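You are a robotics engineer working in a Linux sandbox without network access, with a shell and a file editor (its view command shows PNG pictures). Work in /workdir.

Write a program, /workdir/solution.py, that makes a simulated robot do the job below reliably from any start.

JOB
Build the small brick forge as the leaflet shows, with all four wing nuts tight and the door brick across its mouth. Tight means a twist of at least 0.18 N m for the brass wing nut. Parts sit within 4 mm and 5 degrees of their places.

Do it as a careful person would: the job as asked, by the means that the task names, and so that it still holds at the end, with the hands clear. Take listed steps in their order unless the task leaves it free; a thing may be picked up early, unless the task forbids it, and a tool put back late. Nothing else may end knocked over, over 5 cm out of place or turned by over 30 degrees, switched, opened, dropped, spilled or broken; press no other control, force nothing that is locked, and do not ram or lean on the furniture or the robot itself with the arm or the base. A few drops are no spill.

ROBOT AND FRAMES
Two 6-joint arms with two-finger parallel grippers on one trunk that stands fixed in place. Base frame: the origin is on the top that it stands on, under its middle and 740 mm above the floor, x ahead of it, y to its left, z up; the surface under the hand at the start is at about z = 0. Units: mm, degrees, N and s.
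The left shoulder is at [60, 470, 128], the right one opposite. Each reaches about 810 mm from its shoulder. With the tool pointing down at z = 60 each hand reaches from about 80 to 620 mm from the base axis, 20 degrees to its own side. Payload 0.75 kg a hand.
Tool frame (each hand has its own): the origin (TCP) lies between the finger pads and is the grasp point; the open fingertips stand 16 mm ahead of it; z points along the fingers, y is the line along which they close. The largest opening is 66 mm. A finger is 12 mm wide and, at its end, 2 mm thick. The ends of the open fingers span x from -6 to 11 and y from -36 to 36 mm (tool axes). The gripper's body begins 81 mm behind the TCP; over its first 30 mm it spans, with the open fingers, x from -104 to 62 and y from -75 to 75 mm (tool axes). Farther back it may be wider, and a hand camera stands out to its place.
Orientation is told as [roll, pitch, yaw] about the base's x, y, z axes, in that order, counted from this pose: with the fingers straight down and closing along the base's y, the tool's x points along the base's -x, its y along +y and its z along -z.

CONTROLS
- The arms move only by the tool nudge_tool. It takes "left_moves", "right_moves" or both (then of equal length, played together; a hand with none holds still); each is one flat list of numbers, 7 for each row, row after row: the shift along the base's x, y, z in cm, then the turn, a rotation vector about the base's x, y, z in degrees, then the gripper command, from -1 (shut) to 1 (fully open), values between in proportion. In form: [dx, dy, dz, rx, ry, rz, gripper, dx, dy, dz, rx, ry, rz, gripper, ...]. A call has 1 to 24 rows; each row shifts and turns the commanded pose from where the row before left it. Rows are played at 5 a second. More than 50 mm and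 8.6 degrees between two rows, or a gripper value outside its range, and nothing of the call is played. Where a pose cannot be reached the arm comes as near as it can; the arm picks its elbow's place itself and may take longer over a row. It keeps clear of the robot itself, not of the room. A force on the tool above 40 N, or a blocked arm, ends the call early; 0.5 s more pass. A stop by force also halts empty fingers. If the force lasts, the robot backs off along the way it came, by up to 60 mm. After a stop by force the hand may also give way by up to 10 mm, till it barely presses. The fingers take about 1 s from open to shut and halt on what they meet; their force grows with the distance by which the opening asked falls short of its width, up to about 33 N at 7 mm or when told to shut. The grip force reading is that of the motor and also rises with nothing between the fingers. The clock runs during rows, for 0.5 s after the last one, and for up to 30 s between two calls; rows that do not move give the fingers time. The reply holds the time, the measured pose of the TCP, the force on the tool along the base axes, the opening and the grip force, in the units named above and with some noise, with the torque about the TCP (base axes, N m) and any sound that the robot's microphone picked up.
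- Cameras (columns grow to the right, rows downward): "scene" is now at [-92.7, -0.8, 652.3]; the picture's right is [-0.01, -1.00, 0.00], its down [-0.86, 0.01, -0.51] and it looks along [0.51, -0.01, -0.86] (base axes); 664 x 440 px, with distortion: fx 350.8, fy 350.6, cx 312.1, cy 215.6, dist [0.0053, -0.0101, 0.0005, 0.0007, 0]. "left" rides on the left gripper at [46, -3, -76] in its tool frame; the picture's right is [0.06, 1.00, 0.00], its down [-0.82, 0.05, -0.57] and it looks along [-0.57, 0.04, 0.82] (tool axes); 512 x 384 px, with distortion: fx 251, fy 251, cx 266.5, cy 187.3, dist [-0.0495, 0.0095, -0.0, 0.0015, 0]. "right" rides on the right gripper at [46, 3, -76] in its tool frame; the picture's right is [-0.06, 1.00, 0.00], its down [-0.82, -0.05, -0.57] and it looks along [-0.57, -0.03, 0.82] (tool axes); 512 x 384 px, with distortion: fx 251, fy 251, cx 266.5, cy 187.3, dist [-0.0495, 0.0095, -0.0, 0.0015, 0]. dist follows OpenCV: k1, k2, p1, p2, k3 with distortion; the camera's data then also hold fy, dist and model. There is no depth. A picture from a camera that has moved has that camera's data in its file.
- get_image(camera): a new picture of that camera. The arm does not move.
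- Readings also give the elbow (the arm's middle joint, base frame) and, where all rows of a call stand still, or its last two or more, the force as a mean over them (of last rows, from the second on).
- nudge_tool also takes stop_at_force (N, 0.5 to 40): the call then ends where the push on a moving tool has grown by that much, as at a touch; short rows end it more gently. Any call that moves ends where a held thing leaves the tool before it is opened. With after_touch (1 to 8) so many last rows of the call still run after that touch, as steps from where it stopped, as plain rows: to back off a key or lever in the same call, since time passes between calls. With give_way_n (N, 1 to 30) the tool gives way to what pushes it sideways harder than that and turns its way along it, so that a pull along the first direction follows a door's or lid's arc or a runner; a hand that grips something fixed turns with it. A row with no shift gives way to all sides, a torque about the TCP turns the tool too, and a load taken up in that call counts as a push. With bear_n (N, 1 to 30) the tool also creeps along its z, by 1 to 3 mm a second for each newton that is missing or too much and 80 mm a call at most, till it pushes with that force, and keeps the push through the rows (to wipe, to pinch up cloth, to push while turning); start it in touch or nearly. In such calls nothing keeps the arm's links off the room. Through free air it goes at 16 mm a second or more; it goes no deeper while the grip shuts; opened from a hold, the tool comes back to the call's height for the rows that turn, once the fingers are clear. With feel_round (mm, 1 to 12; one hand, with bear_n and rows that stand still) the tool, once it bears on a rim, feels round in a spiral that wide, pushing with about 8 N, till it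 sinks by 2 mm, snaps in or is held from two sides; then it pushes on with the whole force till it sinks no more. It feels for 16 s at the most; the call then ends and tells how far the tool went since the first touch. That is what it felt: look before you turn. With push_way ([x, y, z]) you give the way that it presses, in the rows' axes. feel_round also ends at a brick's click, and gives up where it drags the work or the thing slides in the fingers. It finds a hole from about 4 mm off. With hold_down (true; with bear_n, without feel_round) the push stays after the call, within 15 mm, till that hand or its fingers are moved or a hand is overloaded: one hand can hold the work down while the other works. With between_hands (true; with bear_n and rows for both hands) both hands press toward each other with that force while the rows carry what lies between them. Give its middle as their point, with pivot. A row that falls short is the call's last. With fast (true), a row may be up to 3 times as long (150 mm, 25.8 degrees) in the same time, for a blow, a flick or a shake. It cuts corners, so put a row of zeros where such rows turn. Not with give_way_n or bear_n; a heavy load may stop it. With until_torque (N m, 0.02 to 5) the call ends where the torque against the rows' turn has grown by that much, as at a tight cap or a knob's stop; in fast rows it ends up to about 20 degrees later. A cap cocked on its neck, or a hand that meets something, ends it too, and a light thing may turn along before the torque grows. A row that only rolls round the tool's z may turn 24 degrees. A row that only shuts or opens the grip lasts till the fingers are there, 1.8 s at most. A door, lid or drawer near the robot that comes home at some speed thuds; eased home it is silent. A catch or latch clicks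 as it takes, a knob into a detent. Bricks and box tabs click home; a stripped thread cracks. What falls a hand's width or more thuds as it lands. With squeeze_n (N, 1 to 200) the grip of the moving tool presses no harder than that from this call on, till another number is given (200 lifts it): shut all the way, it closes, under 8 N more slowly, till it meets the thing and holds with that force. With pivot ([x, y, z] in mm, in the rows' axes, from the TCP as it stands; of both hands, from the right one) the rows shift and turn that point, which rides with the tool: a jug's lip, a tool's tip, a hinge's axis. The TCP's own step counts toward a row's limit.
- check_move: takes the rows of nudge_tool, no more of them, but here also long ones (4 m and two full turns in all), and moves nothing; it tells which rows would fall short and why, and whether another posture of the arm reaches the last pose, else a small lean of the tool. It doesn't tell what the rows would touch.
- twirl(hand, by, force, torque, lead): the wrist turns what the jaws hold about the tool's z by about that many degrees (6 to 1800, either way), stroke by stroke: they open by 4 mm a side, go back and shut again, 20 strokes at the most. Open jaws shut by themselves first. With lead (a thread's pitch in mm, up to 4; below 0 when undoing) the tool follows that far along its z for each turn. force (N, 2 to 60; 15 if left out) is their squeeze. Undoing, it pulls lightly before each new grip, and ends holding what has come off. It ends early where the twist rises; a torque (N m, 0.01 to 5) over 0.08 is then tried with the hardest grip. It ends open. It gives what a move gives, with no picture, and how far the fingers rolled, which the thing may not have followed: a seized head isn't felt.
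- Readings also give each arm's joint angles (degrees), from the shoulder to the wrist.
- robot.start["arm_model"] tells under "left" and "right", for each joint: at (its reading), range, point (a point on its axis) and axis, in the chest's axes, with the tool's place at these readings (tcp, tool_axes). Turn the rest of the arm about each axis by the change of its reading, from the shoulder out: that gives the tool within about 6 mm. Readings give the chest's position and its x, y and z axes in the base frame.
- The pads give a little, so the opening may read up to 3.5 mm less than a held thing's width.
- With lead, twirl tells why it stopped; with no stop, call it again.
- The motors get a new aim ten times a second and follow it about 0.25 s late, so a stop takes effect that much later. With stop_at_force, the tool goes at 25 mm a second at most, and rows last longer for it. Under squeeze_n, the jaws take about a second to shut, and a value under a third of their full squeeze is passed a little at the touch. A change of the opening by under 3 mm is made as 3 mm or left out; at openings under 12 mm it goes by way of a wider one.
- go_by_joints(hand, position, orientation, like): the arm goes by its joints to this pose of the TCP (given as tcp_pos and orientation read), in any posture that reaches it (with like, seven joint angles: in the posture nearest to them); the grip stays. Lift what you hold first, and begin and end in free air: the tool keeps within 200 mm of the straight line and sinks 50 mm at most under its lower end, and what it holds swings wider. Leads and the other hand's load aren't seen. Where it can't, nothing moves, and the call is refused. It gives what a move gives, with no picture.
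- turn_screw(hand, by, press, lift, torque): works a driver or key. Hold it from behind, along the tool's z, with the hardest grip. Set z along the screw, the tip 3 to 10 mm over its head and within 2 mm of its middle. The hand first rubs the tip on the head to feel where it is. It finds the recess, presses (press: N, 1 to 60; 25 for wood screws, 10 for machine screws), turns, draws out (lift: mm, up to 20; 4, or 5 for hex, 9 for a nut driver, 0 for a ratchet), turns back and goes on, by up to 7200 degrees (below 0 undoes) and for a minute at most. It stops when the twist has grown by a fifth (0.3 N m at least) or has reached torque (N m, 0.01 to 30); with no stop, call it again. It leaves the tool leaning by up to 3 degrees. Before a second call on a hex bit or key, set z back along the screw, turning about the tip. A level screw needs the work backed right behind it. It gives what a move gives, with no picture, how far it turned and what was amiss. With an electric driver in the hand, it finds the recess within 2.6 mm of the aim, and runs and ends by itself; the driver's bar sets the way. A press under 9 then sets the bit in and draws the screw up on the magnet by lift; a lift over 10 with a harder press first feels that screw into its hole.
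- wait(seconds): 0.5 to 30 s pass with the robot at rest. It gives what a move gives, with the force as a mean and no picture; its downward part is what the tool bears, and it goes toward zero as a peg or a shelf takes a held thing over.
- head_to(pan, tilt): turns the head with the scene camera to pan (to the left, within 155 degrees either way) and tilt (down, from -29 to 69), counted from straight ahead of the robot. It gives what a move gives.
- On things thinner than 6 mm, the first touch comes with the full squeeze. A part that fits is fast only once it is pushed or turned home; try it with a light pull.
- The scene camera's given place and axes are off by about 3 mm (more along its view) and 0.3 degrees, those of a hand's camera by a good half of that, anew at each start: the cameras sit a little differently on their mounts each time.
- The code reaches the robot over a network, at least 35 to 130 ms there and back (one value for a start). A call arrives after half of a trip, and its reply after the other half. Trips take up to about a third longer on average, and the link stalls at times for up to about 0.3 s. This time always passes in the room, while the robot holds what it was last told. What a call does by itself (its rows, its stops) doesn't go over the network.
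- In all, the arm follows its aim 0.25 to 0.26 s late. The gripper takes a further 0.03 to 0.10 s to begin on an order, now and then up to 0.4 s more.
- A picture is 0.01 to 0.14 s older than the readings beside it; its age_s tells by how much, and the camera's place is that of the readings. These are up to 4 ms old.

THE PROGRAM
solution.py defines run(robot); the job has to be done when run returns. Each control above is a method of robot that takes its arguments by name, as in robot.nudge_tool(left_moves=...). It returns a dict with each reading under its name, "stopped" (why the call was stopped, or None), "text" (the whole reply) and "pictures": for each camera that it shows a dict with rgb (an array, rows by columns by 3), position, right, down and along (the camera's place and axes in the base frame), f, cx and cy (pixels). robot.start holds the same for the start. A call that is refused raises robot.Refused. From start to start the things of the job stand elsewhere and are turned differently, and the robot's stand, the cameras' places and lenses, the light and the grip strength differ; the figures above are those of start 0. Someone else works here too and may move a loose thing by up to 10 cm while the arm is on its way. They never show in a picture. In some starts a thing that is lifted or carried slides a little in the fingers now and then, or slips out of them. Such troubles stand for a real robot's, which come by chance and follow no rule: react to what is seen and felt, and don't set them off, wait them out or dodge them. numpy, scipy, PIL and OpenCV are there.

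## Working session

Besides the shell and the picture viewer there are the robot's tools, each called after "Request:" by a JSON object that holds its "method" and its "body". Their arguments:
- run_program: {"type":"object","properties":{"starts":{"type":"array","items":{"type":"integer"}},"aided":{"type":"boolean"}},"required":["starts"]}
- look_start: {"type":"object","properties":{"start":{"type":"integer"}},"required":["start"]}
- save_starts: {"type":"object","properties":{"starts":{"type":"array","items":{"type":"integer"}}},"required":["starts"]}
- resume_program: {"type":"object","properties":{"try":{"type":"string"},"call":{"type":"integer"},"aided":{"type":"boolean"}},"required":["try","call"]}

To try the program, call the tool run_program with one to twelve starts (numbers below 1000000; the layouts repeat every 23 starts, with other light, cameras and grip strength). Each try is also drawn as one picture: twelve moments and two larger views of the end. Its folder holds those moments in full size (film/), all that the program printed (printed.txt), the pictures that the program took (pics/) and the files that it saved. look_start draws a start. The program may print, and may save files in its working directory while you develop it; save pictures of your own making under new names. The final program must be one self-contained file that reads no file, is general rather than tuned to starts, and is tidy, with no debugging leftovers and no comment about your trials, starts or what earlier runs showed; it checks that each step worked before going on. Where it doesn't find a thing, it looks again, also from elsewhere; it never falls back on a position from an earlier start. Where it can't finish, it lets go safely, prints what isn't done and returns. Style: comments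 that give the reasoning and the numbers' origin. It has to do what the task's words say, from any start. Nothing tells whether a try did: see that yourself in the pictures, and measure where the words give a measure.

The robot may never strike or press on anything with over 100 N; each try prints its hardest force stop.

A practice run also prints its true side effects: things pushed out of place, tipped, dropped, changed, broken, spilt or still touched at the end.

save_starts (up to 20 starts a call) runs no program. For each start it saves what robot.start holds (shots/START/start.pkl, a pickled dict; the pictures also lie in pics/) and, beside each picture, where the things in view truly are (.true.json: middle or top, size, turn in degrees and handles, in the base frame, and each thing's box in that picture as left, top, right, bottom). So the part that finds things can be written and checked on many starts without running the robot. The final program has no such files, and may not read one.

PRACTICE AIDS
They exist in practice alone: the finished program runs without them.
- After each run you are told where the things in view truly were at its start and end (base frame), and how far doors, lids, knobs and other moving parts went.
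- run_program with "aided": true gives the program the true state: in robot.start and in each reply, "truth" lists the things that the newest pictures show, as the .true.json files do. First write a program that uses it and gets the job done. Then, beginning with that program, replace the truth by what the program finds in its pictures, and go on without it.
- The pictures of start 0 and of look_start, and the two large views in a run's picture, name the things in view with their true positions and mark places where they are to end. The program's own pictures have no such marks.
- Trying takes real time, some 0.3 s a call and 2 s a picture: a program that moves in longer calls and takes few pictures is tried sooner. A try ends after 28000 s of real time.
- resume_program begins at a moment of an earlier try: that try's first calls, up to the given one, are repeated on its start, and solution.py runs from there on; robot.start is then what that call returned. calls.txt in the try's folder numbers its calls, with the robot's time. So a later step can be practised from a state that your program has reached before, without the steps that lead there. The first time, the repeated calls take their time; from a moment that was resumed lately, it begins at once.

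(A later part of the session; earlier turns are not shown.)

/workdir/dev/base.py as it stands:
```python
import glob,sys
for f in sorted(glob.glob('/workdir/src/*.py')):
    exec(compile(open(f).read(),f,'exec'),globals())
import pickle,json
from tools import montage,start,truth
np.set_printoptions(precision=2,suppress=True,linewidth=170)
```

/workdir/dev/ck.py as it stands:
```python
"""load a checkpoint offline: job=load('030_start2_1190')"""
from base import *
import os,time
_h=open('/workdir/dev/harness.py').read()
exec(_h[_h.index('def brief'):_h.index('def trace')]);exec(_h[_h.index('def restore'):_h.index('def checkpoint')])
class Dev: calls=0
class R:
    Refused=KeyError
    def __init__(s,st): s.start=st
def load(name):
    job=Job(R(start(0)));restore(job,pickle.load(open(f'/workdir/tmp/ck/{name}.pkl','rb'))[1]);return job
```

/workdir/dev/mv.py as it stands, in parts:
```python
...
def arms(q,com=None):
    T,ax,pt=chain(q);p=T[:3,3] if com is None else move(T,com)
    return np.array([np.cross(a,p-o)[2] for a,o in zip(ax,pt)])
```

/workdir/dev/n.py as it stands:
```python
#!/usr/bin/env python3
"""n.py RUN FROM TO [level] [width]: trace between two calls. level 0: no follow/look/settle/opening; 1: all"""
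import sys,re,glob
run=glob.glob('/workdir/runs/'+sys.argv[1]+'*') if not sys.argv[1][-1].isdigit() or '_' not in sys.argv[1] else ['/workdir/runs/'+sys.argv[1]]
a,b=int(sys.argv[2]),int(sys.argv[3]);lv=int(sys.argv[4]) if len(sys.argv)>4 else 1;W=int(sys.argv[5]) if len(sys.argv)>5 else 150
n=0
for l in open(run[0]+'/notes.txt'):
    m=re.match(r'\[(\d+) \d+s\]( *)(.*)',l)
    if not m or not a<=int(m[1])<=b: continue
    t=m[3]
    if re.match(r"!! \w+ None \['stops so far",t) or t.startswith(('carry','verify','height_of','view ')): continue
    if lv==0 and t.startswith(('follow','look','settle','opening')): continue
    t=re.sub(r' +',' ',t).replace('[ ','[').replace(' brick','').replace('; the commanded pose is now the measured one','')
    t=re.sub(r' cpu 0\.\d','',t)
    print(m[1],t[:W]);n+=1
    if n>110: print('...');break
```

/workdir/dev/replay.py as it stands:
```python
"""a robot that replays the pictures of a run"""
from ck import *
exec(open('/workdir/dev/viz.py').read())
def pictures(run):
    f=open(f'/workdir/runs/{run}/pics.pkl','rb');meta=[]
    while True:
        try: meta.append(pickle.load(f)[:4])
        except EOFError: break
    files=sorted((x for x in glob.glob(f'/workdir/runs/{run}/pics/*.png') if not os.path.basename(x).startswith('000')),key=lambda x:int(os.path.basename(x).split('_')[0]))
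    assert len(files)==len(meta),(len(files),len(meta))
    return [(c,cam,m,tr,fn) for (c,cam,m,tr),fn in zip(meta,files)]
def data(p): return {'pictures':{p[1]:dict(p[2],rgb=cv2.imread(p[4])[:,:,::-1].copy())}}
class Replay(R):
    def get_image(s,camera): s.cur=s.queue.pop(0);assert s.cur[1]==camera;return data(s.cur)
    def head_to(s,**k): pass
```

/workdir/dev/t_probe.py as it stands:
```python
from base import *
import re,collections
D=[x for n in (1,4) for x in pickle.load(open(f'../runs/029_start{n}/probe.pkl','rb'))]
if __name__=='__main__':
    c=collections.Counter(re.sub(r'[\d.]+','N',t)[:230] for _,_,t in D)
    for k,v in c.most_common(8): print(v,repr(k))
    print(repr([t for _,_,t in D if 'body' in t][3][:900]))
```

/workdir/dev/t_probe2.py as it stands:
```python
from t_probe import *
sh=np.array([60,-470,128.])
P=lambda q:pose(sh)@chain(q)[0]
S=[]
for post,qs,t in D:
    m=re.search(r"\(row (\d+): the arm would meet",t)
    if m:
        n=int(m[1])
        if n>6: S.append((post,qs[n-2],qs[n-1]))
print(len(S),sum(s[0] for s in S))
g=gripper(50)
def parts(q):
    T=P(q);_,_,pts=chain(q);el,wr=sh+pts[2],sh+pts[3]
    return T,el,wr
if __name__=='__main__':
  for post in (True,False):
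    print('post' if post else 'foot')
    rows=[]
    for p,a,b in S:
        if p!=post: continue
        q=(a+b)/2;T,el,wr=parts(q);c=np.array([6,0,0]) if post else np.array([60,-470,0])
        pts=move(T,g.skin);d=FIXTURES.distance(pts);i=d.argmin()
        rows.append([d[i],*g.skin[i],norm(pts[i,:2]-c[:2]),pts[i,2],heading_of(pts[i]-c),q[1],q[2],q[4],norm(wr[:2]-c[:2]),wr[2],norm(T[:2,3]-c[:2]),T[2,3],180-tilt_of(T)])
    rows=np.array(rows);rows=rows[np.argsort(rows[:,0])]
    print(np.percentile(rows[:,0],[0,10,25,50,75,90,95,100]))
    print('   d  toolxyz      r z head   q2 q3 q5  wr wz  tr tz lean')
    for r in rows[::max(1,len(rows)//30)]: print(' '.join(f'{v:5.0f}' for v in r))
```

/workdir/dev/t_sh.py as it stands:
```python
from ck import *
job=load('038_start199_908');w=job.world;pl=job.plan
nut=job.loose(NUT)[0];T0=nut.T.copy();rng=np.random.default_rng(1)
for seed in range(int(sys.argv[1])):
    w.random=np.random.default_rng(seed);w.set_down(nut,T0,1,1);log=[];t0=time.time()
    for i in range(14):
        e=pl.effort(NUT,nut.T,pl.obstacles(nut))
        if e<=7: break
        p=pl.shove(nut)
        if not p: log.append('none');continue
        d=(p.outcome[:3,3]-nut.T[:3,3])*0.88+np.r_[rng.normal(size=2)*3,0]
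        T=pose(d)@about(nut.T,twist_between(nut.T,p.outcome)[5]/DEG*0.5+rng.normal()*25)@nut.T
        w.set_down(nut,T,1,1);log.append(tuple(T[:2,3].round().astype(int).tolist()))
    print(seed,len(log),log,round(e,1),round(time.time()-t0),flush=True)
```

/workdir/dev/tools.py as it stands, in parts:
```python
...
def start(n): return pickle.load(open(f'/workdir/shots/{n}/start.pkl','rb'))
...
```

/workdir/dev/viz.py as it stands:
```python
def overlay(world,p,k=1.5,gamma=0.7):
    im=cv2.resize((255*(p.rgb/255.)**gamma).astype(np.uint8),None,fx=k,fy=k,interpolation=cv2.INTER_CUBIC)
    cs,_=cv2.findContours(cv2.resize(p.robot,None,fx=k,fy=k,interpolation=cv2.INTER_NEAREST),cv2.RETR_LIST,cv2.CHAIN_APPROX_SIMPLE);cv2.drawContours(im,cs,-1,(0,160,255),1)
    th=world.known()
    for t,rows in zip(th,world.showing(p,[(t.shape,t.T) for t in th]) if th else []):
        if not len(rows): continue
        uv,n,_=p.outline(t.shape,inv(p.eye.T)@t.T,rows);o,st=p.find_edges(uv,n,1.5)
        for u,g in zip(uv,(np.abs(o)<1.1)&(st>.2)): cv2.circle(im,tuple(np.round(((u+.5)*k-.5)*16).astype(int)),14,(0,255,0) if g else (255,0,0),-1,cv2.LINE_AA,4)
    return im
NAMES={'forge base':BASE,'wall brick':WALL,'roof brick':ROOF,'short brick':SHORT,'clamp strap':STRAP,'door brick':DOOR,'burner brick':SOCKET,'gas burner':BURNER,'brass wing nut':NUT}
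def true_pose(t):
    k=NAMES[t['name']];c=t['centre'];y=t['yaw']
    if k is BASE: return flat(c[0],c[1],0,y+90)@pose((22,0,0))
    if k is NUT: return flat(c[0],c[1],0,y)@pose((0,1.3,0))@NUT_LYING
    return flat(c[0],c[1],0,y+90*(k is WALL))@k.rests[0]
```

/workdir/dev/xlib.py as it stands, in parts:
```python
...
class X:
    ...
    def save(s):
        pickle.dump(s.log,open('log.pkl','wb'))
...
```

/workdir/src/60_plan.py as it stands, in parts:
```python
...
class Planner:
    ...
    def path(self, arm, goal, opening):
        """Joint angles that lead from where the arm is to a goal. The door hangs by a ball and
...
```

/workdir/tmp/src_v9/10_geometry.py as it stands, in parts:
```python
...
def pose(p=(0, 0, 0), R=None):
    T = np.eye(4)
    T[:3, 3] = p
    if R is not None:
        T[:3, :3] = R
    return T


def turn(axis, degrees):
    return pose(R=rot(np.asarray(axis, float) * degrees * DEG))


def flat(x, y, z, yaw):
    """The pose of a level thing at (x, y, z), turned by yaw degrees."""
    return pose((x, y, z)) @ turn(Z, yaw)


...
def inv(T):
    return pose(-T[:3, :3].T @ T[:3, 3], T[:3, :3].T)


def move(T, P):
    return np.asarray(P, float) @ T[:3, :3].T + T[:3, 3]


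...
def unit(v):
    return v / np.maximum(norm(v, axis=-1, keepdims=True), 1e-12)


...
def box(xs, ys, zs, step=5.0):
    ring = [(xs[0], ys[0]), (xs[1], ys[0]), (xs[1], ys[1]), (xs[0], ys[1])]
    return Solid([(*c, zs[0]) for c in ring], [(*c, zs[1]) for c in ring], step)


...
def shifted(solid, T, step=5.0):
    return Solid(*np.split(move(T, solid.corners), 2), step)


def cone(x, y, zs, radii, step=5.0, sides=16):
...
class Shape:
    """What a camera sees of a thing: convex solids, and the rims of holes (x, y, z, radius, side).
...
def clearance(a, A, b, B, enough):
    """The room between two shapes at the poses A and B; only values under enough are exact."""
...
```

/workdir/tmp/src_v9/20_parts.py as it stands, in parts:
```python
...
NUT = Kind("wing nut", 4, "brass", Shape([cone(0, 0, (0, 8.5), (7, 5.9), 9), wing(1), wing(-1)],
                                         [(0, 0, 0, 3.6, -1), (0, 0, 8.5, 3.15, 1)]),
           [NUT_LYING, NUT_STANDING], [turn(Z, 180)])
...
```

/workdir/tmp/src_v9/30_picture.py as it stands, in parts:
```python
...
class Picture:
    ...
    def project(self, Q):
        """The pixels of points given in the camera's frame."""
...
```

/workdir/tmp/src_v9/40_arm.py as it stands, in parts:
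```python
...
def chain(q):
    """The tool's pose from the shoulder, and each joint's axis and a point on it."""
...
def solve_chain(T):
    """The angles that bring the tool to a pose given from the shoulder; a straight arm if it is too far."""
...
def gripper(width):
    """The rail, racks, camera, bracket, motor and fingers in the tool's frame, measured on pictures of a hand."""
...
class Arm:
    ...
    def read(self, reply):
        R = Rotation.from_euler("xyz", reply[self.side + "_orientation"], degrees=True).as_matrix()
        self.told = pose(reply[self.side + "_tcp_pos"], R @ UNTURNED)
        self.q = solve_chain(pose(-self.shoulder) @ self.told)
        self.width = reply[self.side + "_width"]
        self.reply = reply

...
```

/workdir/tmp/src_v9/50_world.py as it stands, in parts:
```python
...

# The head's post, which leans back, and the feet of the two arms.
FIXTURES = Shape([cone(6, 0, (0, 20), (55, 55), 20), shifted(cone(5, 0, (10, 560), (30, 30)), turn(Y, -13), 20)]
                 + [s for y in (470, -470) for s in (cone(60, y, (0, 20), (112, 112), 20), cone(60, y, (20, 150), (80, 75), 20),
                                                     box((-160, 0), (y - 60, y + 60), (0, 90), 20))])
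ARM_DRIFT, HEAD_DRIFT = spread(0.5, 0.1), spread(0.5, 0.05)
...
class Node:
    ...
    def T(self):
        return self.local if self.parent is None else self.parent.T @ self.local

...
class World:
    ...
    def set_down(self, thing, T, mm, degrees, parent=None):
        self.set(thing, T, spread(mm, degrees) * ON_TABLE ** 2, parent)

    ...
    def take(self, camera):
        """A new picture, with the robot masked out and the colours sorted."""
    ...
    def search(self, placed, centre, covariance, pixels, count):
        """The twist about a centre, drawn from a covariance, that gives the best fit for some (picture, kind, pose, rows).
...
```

View /workdir/tmp/b.png

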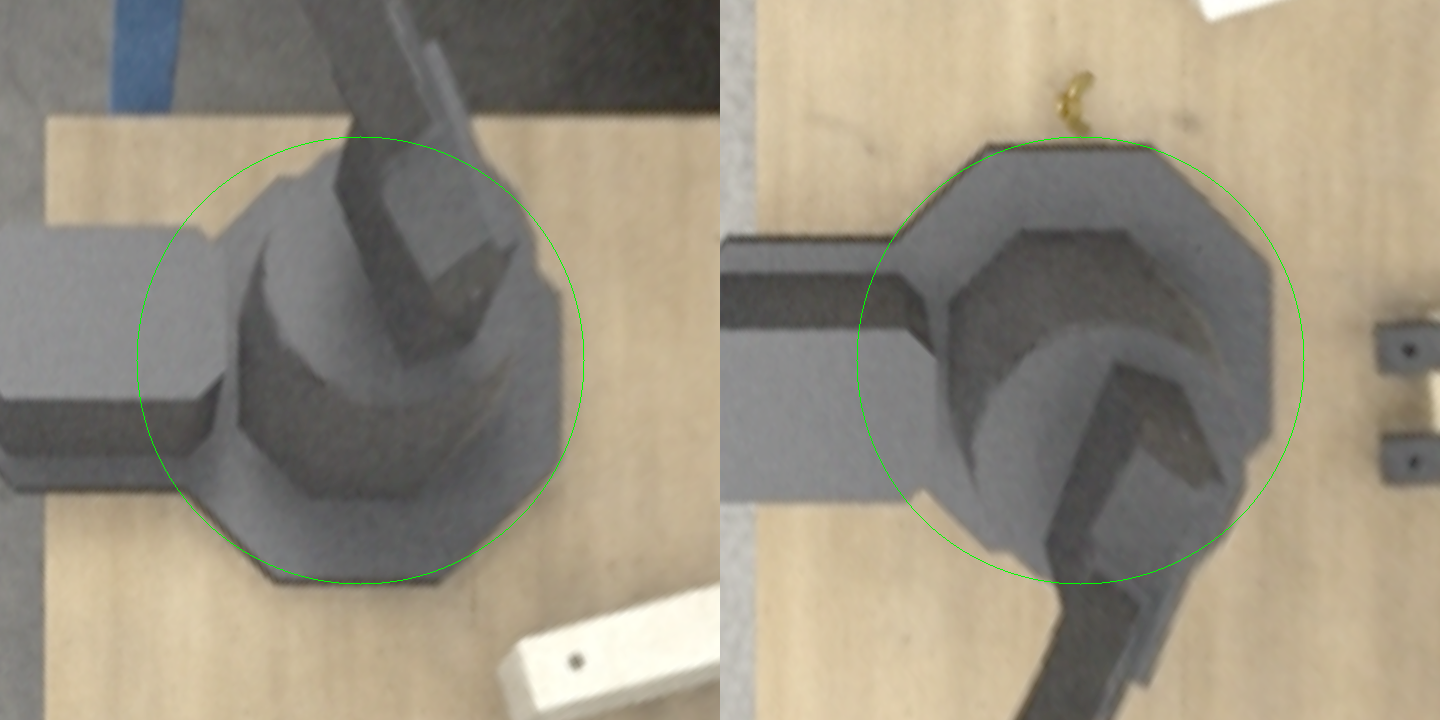

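View /workdir/tmp/a.png

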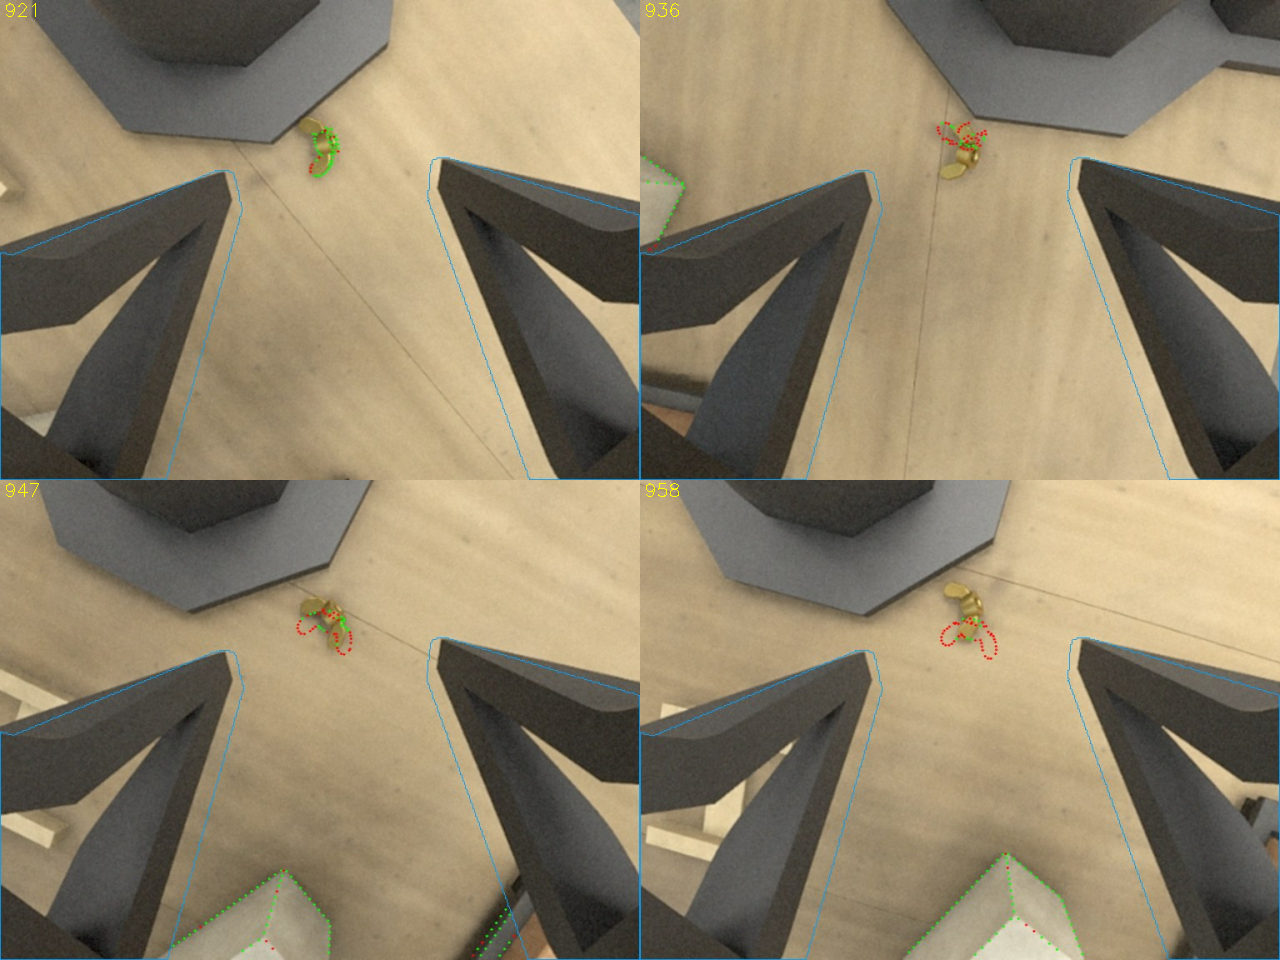

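```bash
cd /workdir/dev; cat > t_foot.py <<'P'
from replay import *
run='038_start199'
job=load('038_start199_908');w=job.world;r=Replay(start(0));w.robot=r
al=pictures(run);arm=w.arms[1]
st=pickle.load(open('/workdir/shots/0/start.pkl','rb'))
a0=Arm(R(st),'right');mount=inv(a0.told)@Picture(st['pictures']['right']).told
def octo(ap,z,y): 
    a=(np.arange(8)+.5)*math.pi/4;r_=ap/math.cos(math.pi/8);return np.c_[60+r_*np.cos(a),y+r_*np.sin(a),0*a+z]
rings=eval(sys.argv[1])
ims=[]
for c in eval(sys.argv[2]):
    p=next(p for p in al if p[0]==c)
    if p[1]!='scene':
        arm.told=Picture(data(p)['pictures']['right']).told@inv(mount);arm.q=solve_chain(pose(-arm.shoulder)@arm.told)
    r.queue=[p];pic=w.take(p[1])
    k=2;im=cv2.resize(np.clip((pic.rgb/255.)**0.6*255,0,255).astype(np.uint8),None,fx=k,fy=k,interpolation=cv2.INTER_CUBIC)
    for y in (470,-470):
      for ap,z in rings:
        P=octo(ap,z,y);P=np.vstack([np.linspace(P[i],P[(i+1)%8],12) for i in range(8)]);Q=move(inv(pic.eye.T),P)
        for u in pic.project(Q[Q[:,2]>20]): cv2.circle(im,tuple(((u+.5)*k-.5).round().astype(int)),1,(0,255,0),-1)
    im=im[:400,:800] if p[1]!='scene' else (im[-520:-120,-800:] if pic.told[1,2]<0 else im[-520:-120,:800])
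    ims.append(im)
cv2.imwrite('/workdir/tmp/a.png',np.vstack([np.hstack(ims[i:i+2]) for i in range(0,len(ims),2)])[:,:,::-1])
P
python3 - <<'P'
from replay import *
print([(p[0],p[1]) for p in pictures('038_start199') if p[0]<12])
P
python3 t_foot.py "[(103,0),(103,6),(66,6),(66,60),(66,100)]" "[921,936,947,958,4,6]"
```

```text
[(4, 'scene'), (6, 'scene'), (8, 'scene'), (10, 'left')]
```

View /workdir/tmp/a.png

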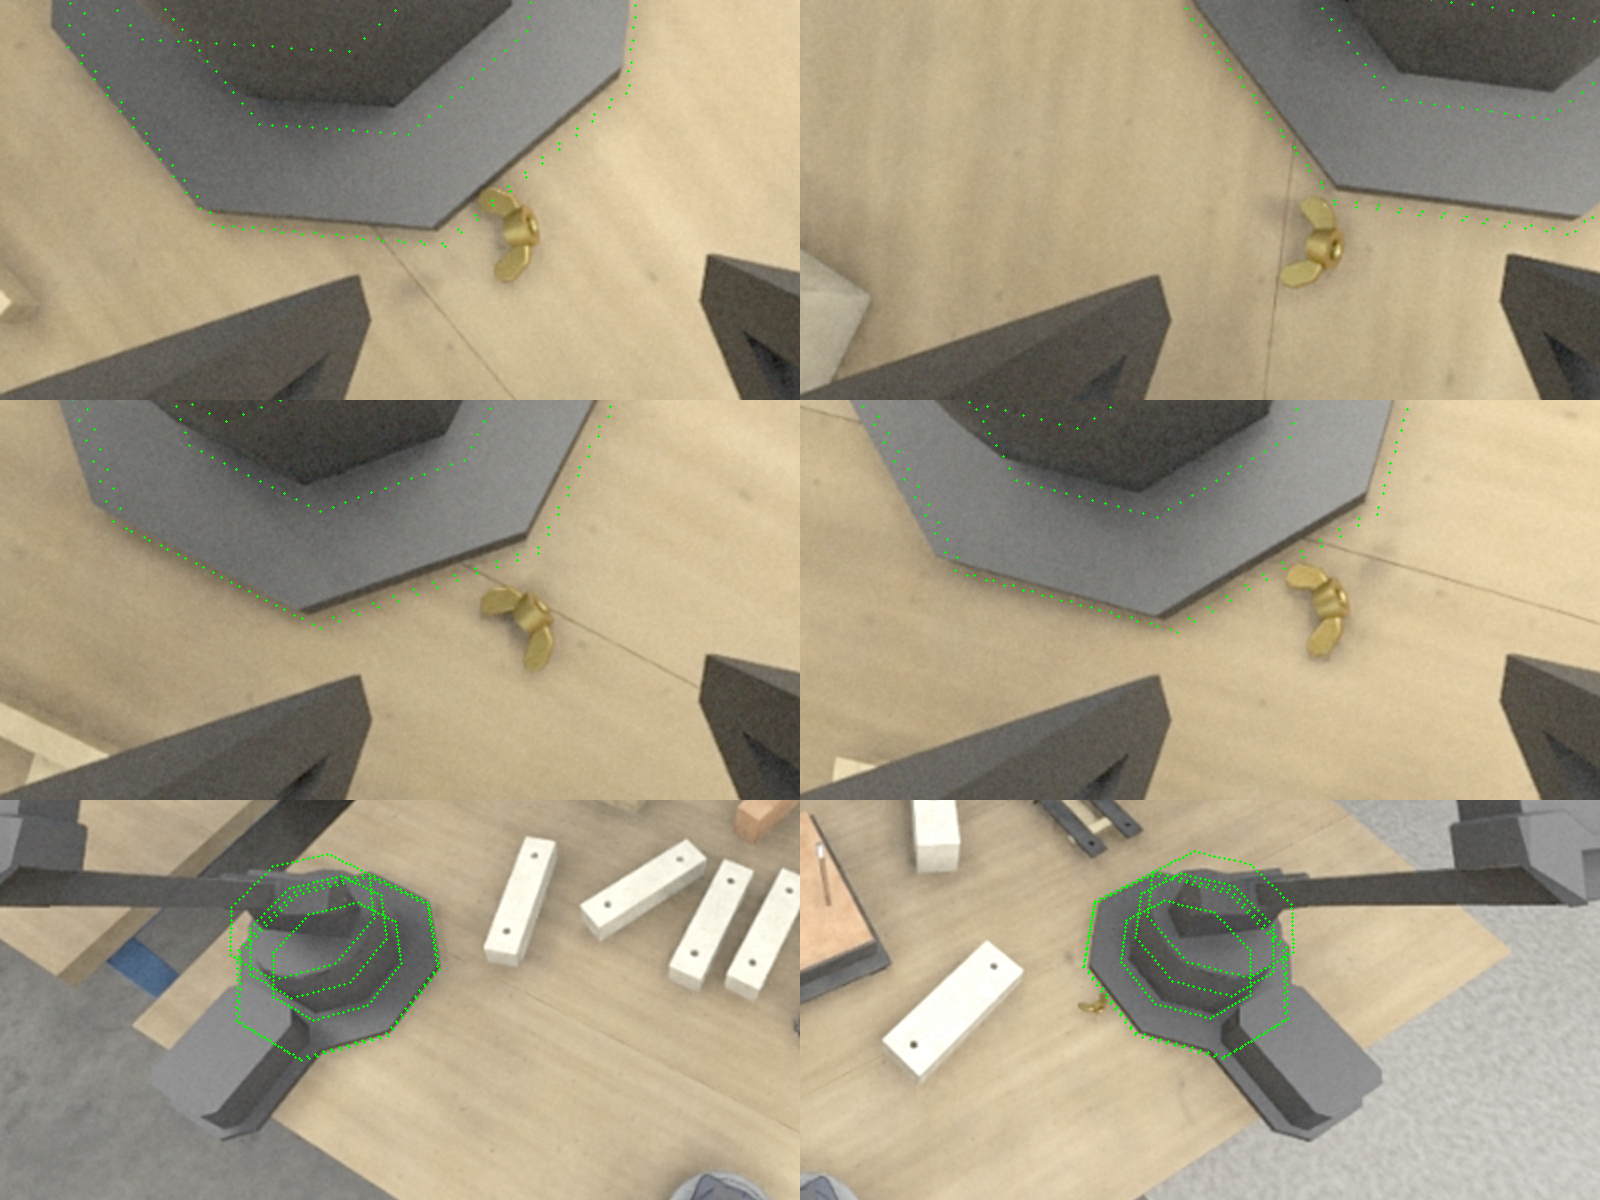

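```bash
cd /workdir; python3 - <<'P'
import sys;sys.path.insert(0,'dev');from ed import sub
sub('50_world.py','''# The head's post, which leans back, and the feet of the two arms.
FIXTURES = Shape([cone(6, 0, (0, 20), (55, 55), 20), shifted(cone(5, 0, (10, 560), (30, 30)), turn(Y, -13), 20)]
                 + [s for y in (470, -470) for s in (cone(60, y, (0, 20), (112, 112), 20), cone(60, y, (20, 150), (80, 75), 20),
                                                     box((-160, 0), (y - 60, y + 60), (0, 90), 20))])''',
'''# The head's post, which leans back, and the feet of the two arms: an eight-sided plate, a column and a box.
FIXTURES = Shape([cone(6, 0, (0, 20), (55, 55), 20), shifted(cone(5, 0, (10, 560), (30, 30)), turn(Y, -13), 20)]
                 + [s for y in (470, -470) for s in (shifted(cone(0, 0, (0, 8), (108, 108), sides=8), flat(60, y, 0, 22.5), 20),
                                                     cone(60, y, (8, 150), (80, 75), 20), box((-160, 0), (y - 60, y + 60), (0, 90), 20))])''')
P
cd dev; python3 - <<'P'
s=open('t_sh.py').read()
s=s.replace("        w.set_down(nut,T,1,1);log","        while clearance(NUT.shape,T,FIXTURES,np.eye(4),5)<-2.5: T=pose(unit((T[:3,3]-w.arms[1].shoulder)*[1,1,0]))@T\n        w.set_down(nut,T,1,1);log").replace("range(int(sys.argv[1]))","range(int(sys.argv[1]),int(sys.argv[2]))")
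open('t_sh.py','w').write(s)
P
(OMP_NUM_THREADS=1 timeout 400 python3 t_sh.py 0 6 > /tmp/s1 &  OMP_NUM_THREADS=1 timeout 400 python3 t_sh.py 6 12 > /tmp/s2; wait); cat /tmp/s1 /tmp/s2
```

```text
0 2 [(96, -346), (135, -357)] 0.6 52
1 2 [(95, -346), (148, -350)] 0.3 56
2 2 [(7, -335), (32, -302)] 1.4 54
3 2 [(97, -339), (144, -336)] 0.3 58
4 2 [(85, -357), (128, -359)] 4.1 34
5 2 [(111, -354), (165, -372)] 1.0 41
6 3 [(43, -349), (80, -341), (130, -340)] 0.3 77
7 1 [(107, -352)] 6.2 18
8 2 [(18, -341), (56, -305)] 1.1 48
9 2 [(84, -338), (123, -324)] 0.3 49
10 2 [(83, -347), (131, -358)] 5.6 41
11 2 [(110, -349), (154, -352)] 0.3 55
```

```bash
cd /workdir/dev; wc -l t_body.py; head -40 t_body.py; ls -t x*.py e*.py; cat x5.py | head -30; head -5 ../runs/038_start198/calls.txt; grep -h -B3 "meet the robot" ../runs/03[5-8]*/notes.txt | grep -E "grasp|place|shove|view|screw|inspect|meet" | sed -E 's/ +/ /g; s/nudge_tool None .*can: //' | cut -c1-170
```

```text
25 t_body.py
from base import *
import re,glob
class R:
    Refused=KeyError
    start=start(0)
arms={s:Arm(R,s) for s in('left','right')}
out=[]
for run in sorted(glob.glob('/workdir/runs/02[5-9]*')+glob.glob('/workdir/runs/03[0-2]*')):
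    try: f=open(run+'/moves.pkl','rb')
    except: continue
    best={}
    while True:
        try: m=pickle.load(f)
        except EOFError: break
        arm=arms[m['side']];q=m['q'];T=arm.tool_at(q)
        if norm(T[:2,3]-arm.shoulder[:2])>330 and norm(T[:2,3])>200: continue
        c=clearance(gripper(40),T,FIXTURES,np.eye(4),60);b=FIXTURES.distance(arm.balls(q)[5:]).min()-45
        if c<28 or b<15: out.append((round(c),round(b),run[14:],m['call'],m['side'],T[:3,3].round(),round(tilt_of(T)),q.round()))
for o in sorted(out,key=lambda o:o[0])[:25]: print(*o)
print(len(out))
for p,y,t in (((169.6,-342.7,16),143,136),((171.9,-342.2,14.6),-36,126),((169.8,-341.1,16.6),-36,142),((157,-331.9,16),143,136)):
    for s in (1,-1):
        T=pose(p)@turn(Z,y)@turn(Y,s*(180-t))@DOWN
        arm=arms['right'];q=arm.reach(T)
        if q is not None: print(p,s,[ (round(clearance(gripper(50),raised(T,h),FIXTURES,np.eye(4),60)),round(FIXTURES.distance(arm.balls(arm.angles_for(raised(T,h)))[5:]).min()-45)) for h in (0,10,22,50)],q.round())
end.py
x5.py
x4.py
ed.py
e2.py
e1.py
x3.py
xlib.py
x2.py
x1.py
def experiment(job):
    """probe the self-collision zone"""
    w=job.world;arm=w.arms[1];raw=job.robot.robot;seed=int(os.getcwd().split('start')[-1]);rng=np.random.default_rng(seed)
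    job.park(w.arms[0])
    arm.set_aim(aim_for(arm.reach(grip_at((330,-300,200),200,0,0))))
    P=lambda q:pose(arm.shoulder)@chain(q)[0]
    out=[];t0=time.time()
    while len(out)<420 and time.time()-t0<330:
        post=rng.random()<0.35
        if post: a=rng.uniform(-120,60)*DEG;d=np.array([math.cos(a),math.sin(a),0]);p=np.array([6,0,0])+d*rng.uniform(50,110)
        else: a=rng.uniform(-20,115)*DEG;d=np.array([math.cos(a),math.sin(a),0]);p=np.array([60,-470,0])+d*rng.uniform(90,170)
        p[2]=rng.choice([15,25,60,120,200],p=[.35,.25,.2,.1,.1])
        T=grip_at(p,rng.uniform(0,360),rng.choice([0,0,rng.uniform(-30,30),rng.uniform(-60,60)]),0)
        Ts=[pose(d*s)@T for s in np.linspace(7*18,0,19)]
        qs=[solve_chain(pose(-arm.shoulder)@T) for T in Ts]
        ok=[(q>LOW).all() and (q<HIGH+[0,0,8,0,0,0]).all() and gap(P(q),T)[0]<1 for q,T in zip(qs,Ts)]
        n=ok.index(False) if False in ok else 19
        if n<8: continue
        qs=list(np.linspace(arm.aim,qs[0],6)[1:])+qs[1:n]
        poses=[P(q) for q in [arm.aim]+qs]
        rows=[float(v) for a,b in zip(poses,poses[1:]) for v in (*(twist_between(a,b)/[10,10,10,DEG,DEG,DEG]),0.5)]
        try: r=raw.check_move(right_moves=rows)
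        except raw.Refused as e: r={'text':'REFUSED '+str(e)}
        out.append((post,qs,r['text']))
    pickle.dump(out,open('probe.pkl','wb'));print(len(out),time.time()-t0)
1 2.0 s nudge_tool
2 4.0 s nudge_tool
3 5.3 s head_to
4 5.4 s get_image
5 7.2 s head_to
[56 97s] !! row 4 (row 4: the arm would meet the robot's body; short by 8.0 mm and 0.0 degrees)"] 
[794 1461s] !! row 4 (row 4: the arm would meet the robot's body; short by 10.0 mm and 0.0 degrees)"] 
[801 1492s] !! row 2 (row 2: the arm would meet the robot's body; short by 3.0 mm and 0.0 degrees)"] 
[229 410s] !! row 4 (row 4: the arm would meet the robot's body; short by 7.0 mm and 0.0 degrees)"] 
[892 1536s] !! row 4 (row 4: the arm would meet the robot's body; short by 5.0 mm and 0.0 degrees)"] 
[503 858s] grasp wing nut@[ 152.8 -327.2 8.3]/52 Stop(right <[ 168. -339. 16.] y142 t136> o53 d0)
[504 868s] !! row 12 (row 12: the arm would meet the robot's body; short by 4.0 mm and 6.0 degrees)"] 
[988 1743s] !! row 4 (row 4: the arm would meet the robot's body; short by 6.0 mm and 0.0 degrees)"] 
[646 1111s] place Goal(<[ 225.9 -372.5 9.3] y37 t112> False) Stop(right <[ 229.8 -377.6 18.3] y-53 t155> o42 d0)
[648 1117s] !! row 3 (row 3: the arm would meet the robot's body; short by 6.0 mm and 0.0 degrees)"] 
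[744 1356s] !! row 4 (row 4: the arm would meet the robot's body; short by 7.0 mm and 0.0 degrees)"] 
[542 901s] grasp wing nut@[ 158.6 -323.7 8.3]/53 Stop(right <[ 173.9 -335.4 16. ] y143 t136> o53 d0)
[543 915s] !! row 6 (row 6: the arm would meet the robot's body; short by 3.0 mm and 3.0 degrees)"] 
[546 917s] grasp wing nut@[ 158.6 -323.7 8.3]/53 Stop(right <[ 173.9 -335.4 16. ] y-37 t136> o53 d0)
[547 931s] !! row 3 (row 3: the arm would meet the robot's body; short by 1.0 mm and 3.0 degrees)"] 
[568 983s] !! row 2 (row 2: the arm would meet the robot's body; short by 3.0 mm and 0.0 degrees)", 'stops so far: 1, the hardest at 40 N'] 
[571 985s] grasp wing nut@[ 158.4 -323.9 8.4]/53 Stop(right <[ 161.7 -326.4 16.7] y-37 t142> o53 d0)
[572 1004s] !! row 4 (row 4: the arm would meet the robot's body; short by 5.0 mm and 8.0 degrees)", 'stops so far: 1, the hardest at 40 N'] 
[575 1006s] grasp wing nut@[ 158.4 -323.9 8.4]/53 Stop(right <[ 165.5 -329.3 17.3] y-37 t168> o53 d0)
[576 1025s] !! row 1 (row 1: the arm would meet the robot's body; short by 2.0 mm and 7.0 degrees)", 'stops so far: 1, the hardest at 40 N'] 
[579 1027s] grasp wing nut@[ 158.4 -323.9 8.4]/53 Stop(right <[ 160.8 -325.7 16. ] y143 t136> o53 d0)
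[580 1047s] !! row 3 (row 3: the arm would meet the robot's body; short by 4.0 mm and 3.0 degrees)", 'stops so far: 1, the hardest at 40 N'] 
[959 1694s] shove wing nut@[ 137.1 -369.8 8.3]/33 [right,<[ 168.2 -385.2 17.8] y-84 t142>,[-33.72 24.8 0. ],<[ 106. -352.4 8.3] y62 t112>]
[960 1710s] !! row 9 (row 9: the arm would meet the robot's body; short by 4.0 mm and 7.0 degrees)"] 
[238 435s] !! row 4 (row 4: the arm would meet the robot's body; short by 4.0 mm and 0.0 degrees)"] 
```

```bash
cd /workdir; ls runs/*/probe.pkl; for x in "038_start196 741 748" "038_start206 234 241" "037_start193 984 990" "036_start170 888 894" "035_start160 226 231" "035_start142 53 58"; do echo == $x; python3 dev/n.py $x 2 150 | cut -c1-170 | grep -v look; done; cat dev/t_probe5.py | head -40
```

```text
runs/029_start1/probe.pkl
runs/029_start4/probe.pkl
== 038_start196 741 748
742 follow 1 42 lag [0.4 -0.8 2. ] at [63.7 -286.1 64.6] q3 148 F [0.2, 0.6, 1.6] w 52.9
744 !! nudge_tool None ["right hand out of reach, approached as far as the arm can: row 4 (row 4: the arm would meet the robot's body; short by 7.0 mm and
744 TROUBLE the right arm was stopped: out of reach
744 recover
747 route [6.660246396160317,Stop(right <[70.3 -285.5 16.3] y6 t180> o53 d0),Goal(<[101.7 -235.7 9.3] y-89 t112> False),Stop(right <[90.6 -235.9 17.3] y1 
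747 grasp wing nut@[81.4 -284.3 8.3]/-84 Stop(right <[70.3 -285.5 16.3] y6 t180> o53 d0)
748 follow 2 42 lag [-1.8 -2.5 -2.2] at [72.1 -283. 68.5] q3 146 F [-0.1, 3.8, -0.4] w 52.9
== 038_start206 234 241
234 follow 4 42 lag [1. -2.7 -1.5] at [229. -537.3 271.5] q3 112 F [4.5, -1.0, 5.4] w 45.4
235 follow 1 42 lag [-3.2 -2.6 1.3] at [215.9 403. 73.9] q3 144 F [1.1, -0.6, 4.7] w 56.3
237 follow 2 14 lag [1.3 1.2 -0.5] at [211.7 399.2 55.8] q3 146 F [1.5, -1.2, 4.1] w 56.3
237 settle [1.3 1.2 -0.5 -0. 0.3 0.2] -> [1.27 1.21 -0.54 -0.01 0.29 0.16] 0 calls
238 !! nudge_tool None ["left hand out of reach, approached as far as the arm can: row 4 (row 4: the arm would meet the robot's body; short by 4.0 mm and 
238 TROUBLE the left arm was stopped: out of reach
238 recover
241 route [5.587772209202283,Stop(left <[212.7 398.1 23.6] y83 t135> o56 d0),Goal(<[224.8 69.4 16. ] y-168 t0> False),Stop(left <[230.4 70.6 23.7] y-168 t
241 grasp short@[213.4 403.7 16. ]/83 Stop(left <[212.7 398.1 23.6] y83 t135> o56 d0)
== 037_start193 984 990
985 follow 5 14 lag [1.4 0.3 0. ] at [135. 354.7 128.8] q3 136 F [1.1, -0.3, 3.3] w 58.3
987 follow 2 14 lag [0.6 -0.1 -1.2] at [135.4 354.9 115. ] q3 137 F [-0.3, -0.8, 3.5] w 58.3
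987 settle [0.6 -0.1 -1.2 -0.2 -0.2 -0.1] -> [0.63 -0.15 -1.19 -0.16 -0.23 -0.12] 0 calls
988 !! nudge_tool None ["left hand out of reach, approached as far as the arm can: row 4 (row 4: the arm would meet the robot's body; short by 6.0 mm and 
988 TROUBLE the left arm was stopped: out of reach
988 recover
== 036_start170 888 894
888 follow 5 14 lag [0.3 -1.5 0.8] at [142.1 355.6 128. ] q3 137 F [0.1, 1.1, 2.7] w 57.6
890 follow 2 14 lag [0.2 1.6 0.4] at [142. 352.3 113.5] q3 138 F [-0.5, -0.8, 3.6] w 57.6
891 settle [0.2 1.6 0.4 0.1 -0.2 0.2] -> [0.18 -0. -0.64 -0.05 0.1 -0.34] 1 calls
892 !! nudge_tool None ["left hand out of reach, approached as far as the arm can: row 4 (row 4: the arm would meet the robot's body; short by 5.0 mm and 
892 TROUBLE the left arm was stopped: out of reach
892 recover
== 035_start160 226 231
227 follow 2 14 lag [0.4 -1.7 1. ] at [206.1 408.9 54.2] q3 146 F [0.3, -1.3, 3.9] w 56.2
228 settle [0.4 -1.7 1. -0.1 0.2 0.1] -> [0.38 -0.52 1.59 0.01 0.33 0.07] 1 calls
229 !! nudge_tool None ["left hand out of reach, approached as far as the arm can: row 4 (row 4: the arm would meet the robot's body; short by 7.0 mm and 
229 TROUBLE the left arm was stopped: out of reach
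229 recover
== 035_start142 53 58
53 follow 6 42 lag [0.4 0.3 -0.2] at [101.8 -30.2 74.2] q3 91 F [-1.1, 1.7, 3.9] w 56.6
55 follow 2 14 lag [0.7 0.1 -0.6] at [101.3 -30. 54.6] q3 93 F [-0.2, 2.2, 3.8] w 56.6
55 settle [0.7 0.1 -0.6 -0.1 0.1 -0.1] -> [0.74 0.15 -0.62 -0.15 0.12 -0.06] 0 calls
56 !! nudge_tool None ["right hand out of reach, approached as far as the arm can: row 4 (row 4: the arm would meet the robot's body; short by 8.0 mm and
56 TROUBLE the right arm was stopped: out of reach
56 recover
from t_probe2 import *
F=[]
for post,qs,t in D:
    m=re.search(r"\(row (\d+):",t);n=int(m[1])-1 if m else len(qs)
    F+=[(post,q) for q in qs[max(4,n-4):n]]
print(len(F))
rng=np.random.default_rng(0)
def fill(sol,n):
    w=rng.dirichlet(np.ones(8)*.25,n);return np.vstack([w@sol.corners,[e[0] for e in sol.edges]])
cols=[(0,0,255),(0,0,255),(255,0,0),(0,160,255),(0,0,0)]+[(0,160,0)]*4
rows=[]
for post in (False,True):
    c=np.array([6,0,0]) if post else np.array([60,-470,0]);zs=[(0,20),(20,50),(50,80),(80,105),(105,130),(130,170)];ims=[np.full((320,320,3),255,np.uint8) for _ in zs]
    for k in (3,4,2,0,5,6,7,8):
        sk=fill(g.solids[k],150);pts=np.vstack([move(P(q),sk) for p,q in F if p==post])-c
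        for im,(a,b) in zip(ims,zs):
            s=pts[(pts[:,2]>a)&(pts[:,2]<=b)];u=(160-s[:,1]).astype(int);v=(160-s[:,0]).astype(int);ok=(u>=0)&(u<320)&(v>=0)&(v<320);im[v[ok],u[ok]]=cols[k]
    for im in ims:
        for r in (50,100): cv2.circle(im,(160,160),r,(200,0,200))
    rows.append(np.hstack(ims))
cv2.imwrite('../tmp/a.png',np.vstack(rows))
```

```bash
cd /workdir/dev; head -12 t_probe2.py; cat > t_probe6.py <<'P'
from base import *
import re
D=[x for f in glob.glob('/workdir/runs/029_*/probe.pkl') for x in pickle.load(open(f,'rb'))]
S=np.array([60,-470,128.]);P=lambda q:pose(S)@chain(q)[0]
OLD=Shape([cone(60,-470,(0,20),(112,112),20),cone(60,-470,(20,150),(80,75),20),box((-160,0),(-530,-410),(0,90),20)])
plate=Shape([shifted(cone(0,0,(0,8),(108,108),sides=8),flat(60,-470,0,22.5),20)]);col=Shape([cone(60,-470,(8,150),(80,75),20)])
g=gripper(50);rows=[]
for post,qs,t in D:
    if post: continue
    m=re.search(r"\(row (\d+): the arm would meet",t)
    n=int(m[1])-1 if m else len(qs)
    if n<5: continue
    for i in range(4,min(n+1,len(qs))):
        T=P(qs[i]);rows.append((i==n,T[2,3],qs[i][2],*[clearance(g,T,s,np.eye(4),60) for s in (OLD,FIXTURES,plate,col)]))
R=np.array(rows);np.save('/tmp/pr.npy',R)
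for lo,hi in ((0,30),(30,300)):
  A=R[(R[:,1]>lo)&(R[:,1]<=hi)];print('z',lo,hi,len(A),'refused',int(A[:,0].sum()))
  for name,c in (('old',3),('new',4),('col',6)):
    print(name,' '.join(f"[{a},{b}):{int(A[k,0].sum())}/{k.sum()}" for a,b in ((-99,0),(0,5),(5,10),(10,15),(15,20),(20,28),(28,40),(40,99)) for k in [(A[:,c]>=a)&(A[:,c]<b)]))
A=R[(R[:,1]<30)&(R[:,6]>28)]
print('plate only',' '.join(f"[{a},{b}):{int(A[k,0].sum())}/{k.sum()}" for a,b in ((-99,0),(0,5),(5,10),(10,15),(15,20),(20,28),(28,40),(40,99)) for k in [(A[:,5]>=a)&(A[:,5]<b)]))
P
python3 t_probe6.py
```

```text
from t_probe import *
sh=np.array([60,-470,128.])
P=lambda q:pose(sh)@chain(q)[0]
S=[]
for post,qs,t in D:
    m=re.search(r"\(row (\d+): the arm would meet",t)
    if m:
        n=int(m[1])
        if n>6: S.append((post,qs[n-2],qs[n-1]))
print(len(S),sum(s[0] for s in S))
g=gripper(50)
def parts(q):
z 0 30 4465 refused 291
old [-99,0):67/203 [0,5):28/83 [5,10):61/139 [10,15):60/206 [15,20):59/298 [20,28):16/509 [28,40):0/712 [40,99):0/2315
new [-99,0):58/189 [0,5):28/73 [5,10):56/132 [10,15):61/195 [15,20):64/278 [20,28):24/501 [28,40):0/725 [40,99):0/2372
col [-99,0):51/175 [0,5):24/64 [5,10):56/121 [10,15):56/172 [15,20):66/259 [20,28):34/495 [28,40):4/711 [40,99):0/2460
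z 30 300 4061 refused 101
old [-99,0):51/213 [0,5):13/93 [5,10):16/113 [10,15):11/129 [15,20):4/143 [20,28):6/274 [28,40):0/538 [40,99):0/2558
new [-99,0):51/212 [0,5):13/93 [5,10):16/115 [10,15):11/128 [15,20):4/144 [20,28):3/257 [28,40):3/550 [40,99):0/2562
col [-99,0):51/212 [0,5):13/93 [5,10):16/114 [10,15):11/128 [15,20):4/143 [20,28):3/255 [28,40):3/536 [40,99):0/2474
plate only [-99,0):0/0 [0,5):0/0 [5,10):0/4 [10,15):2/13 [15,20):2/14 [20,28):0/37 [28,40):0/203 [40,99):0/2897
```

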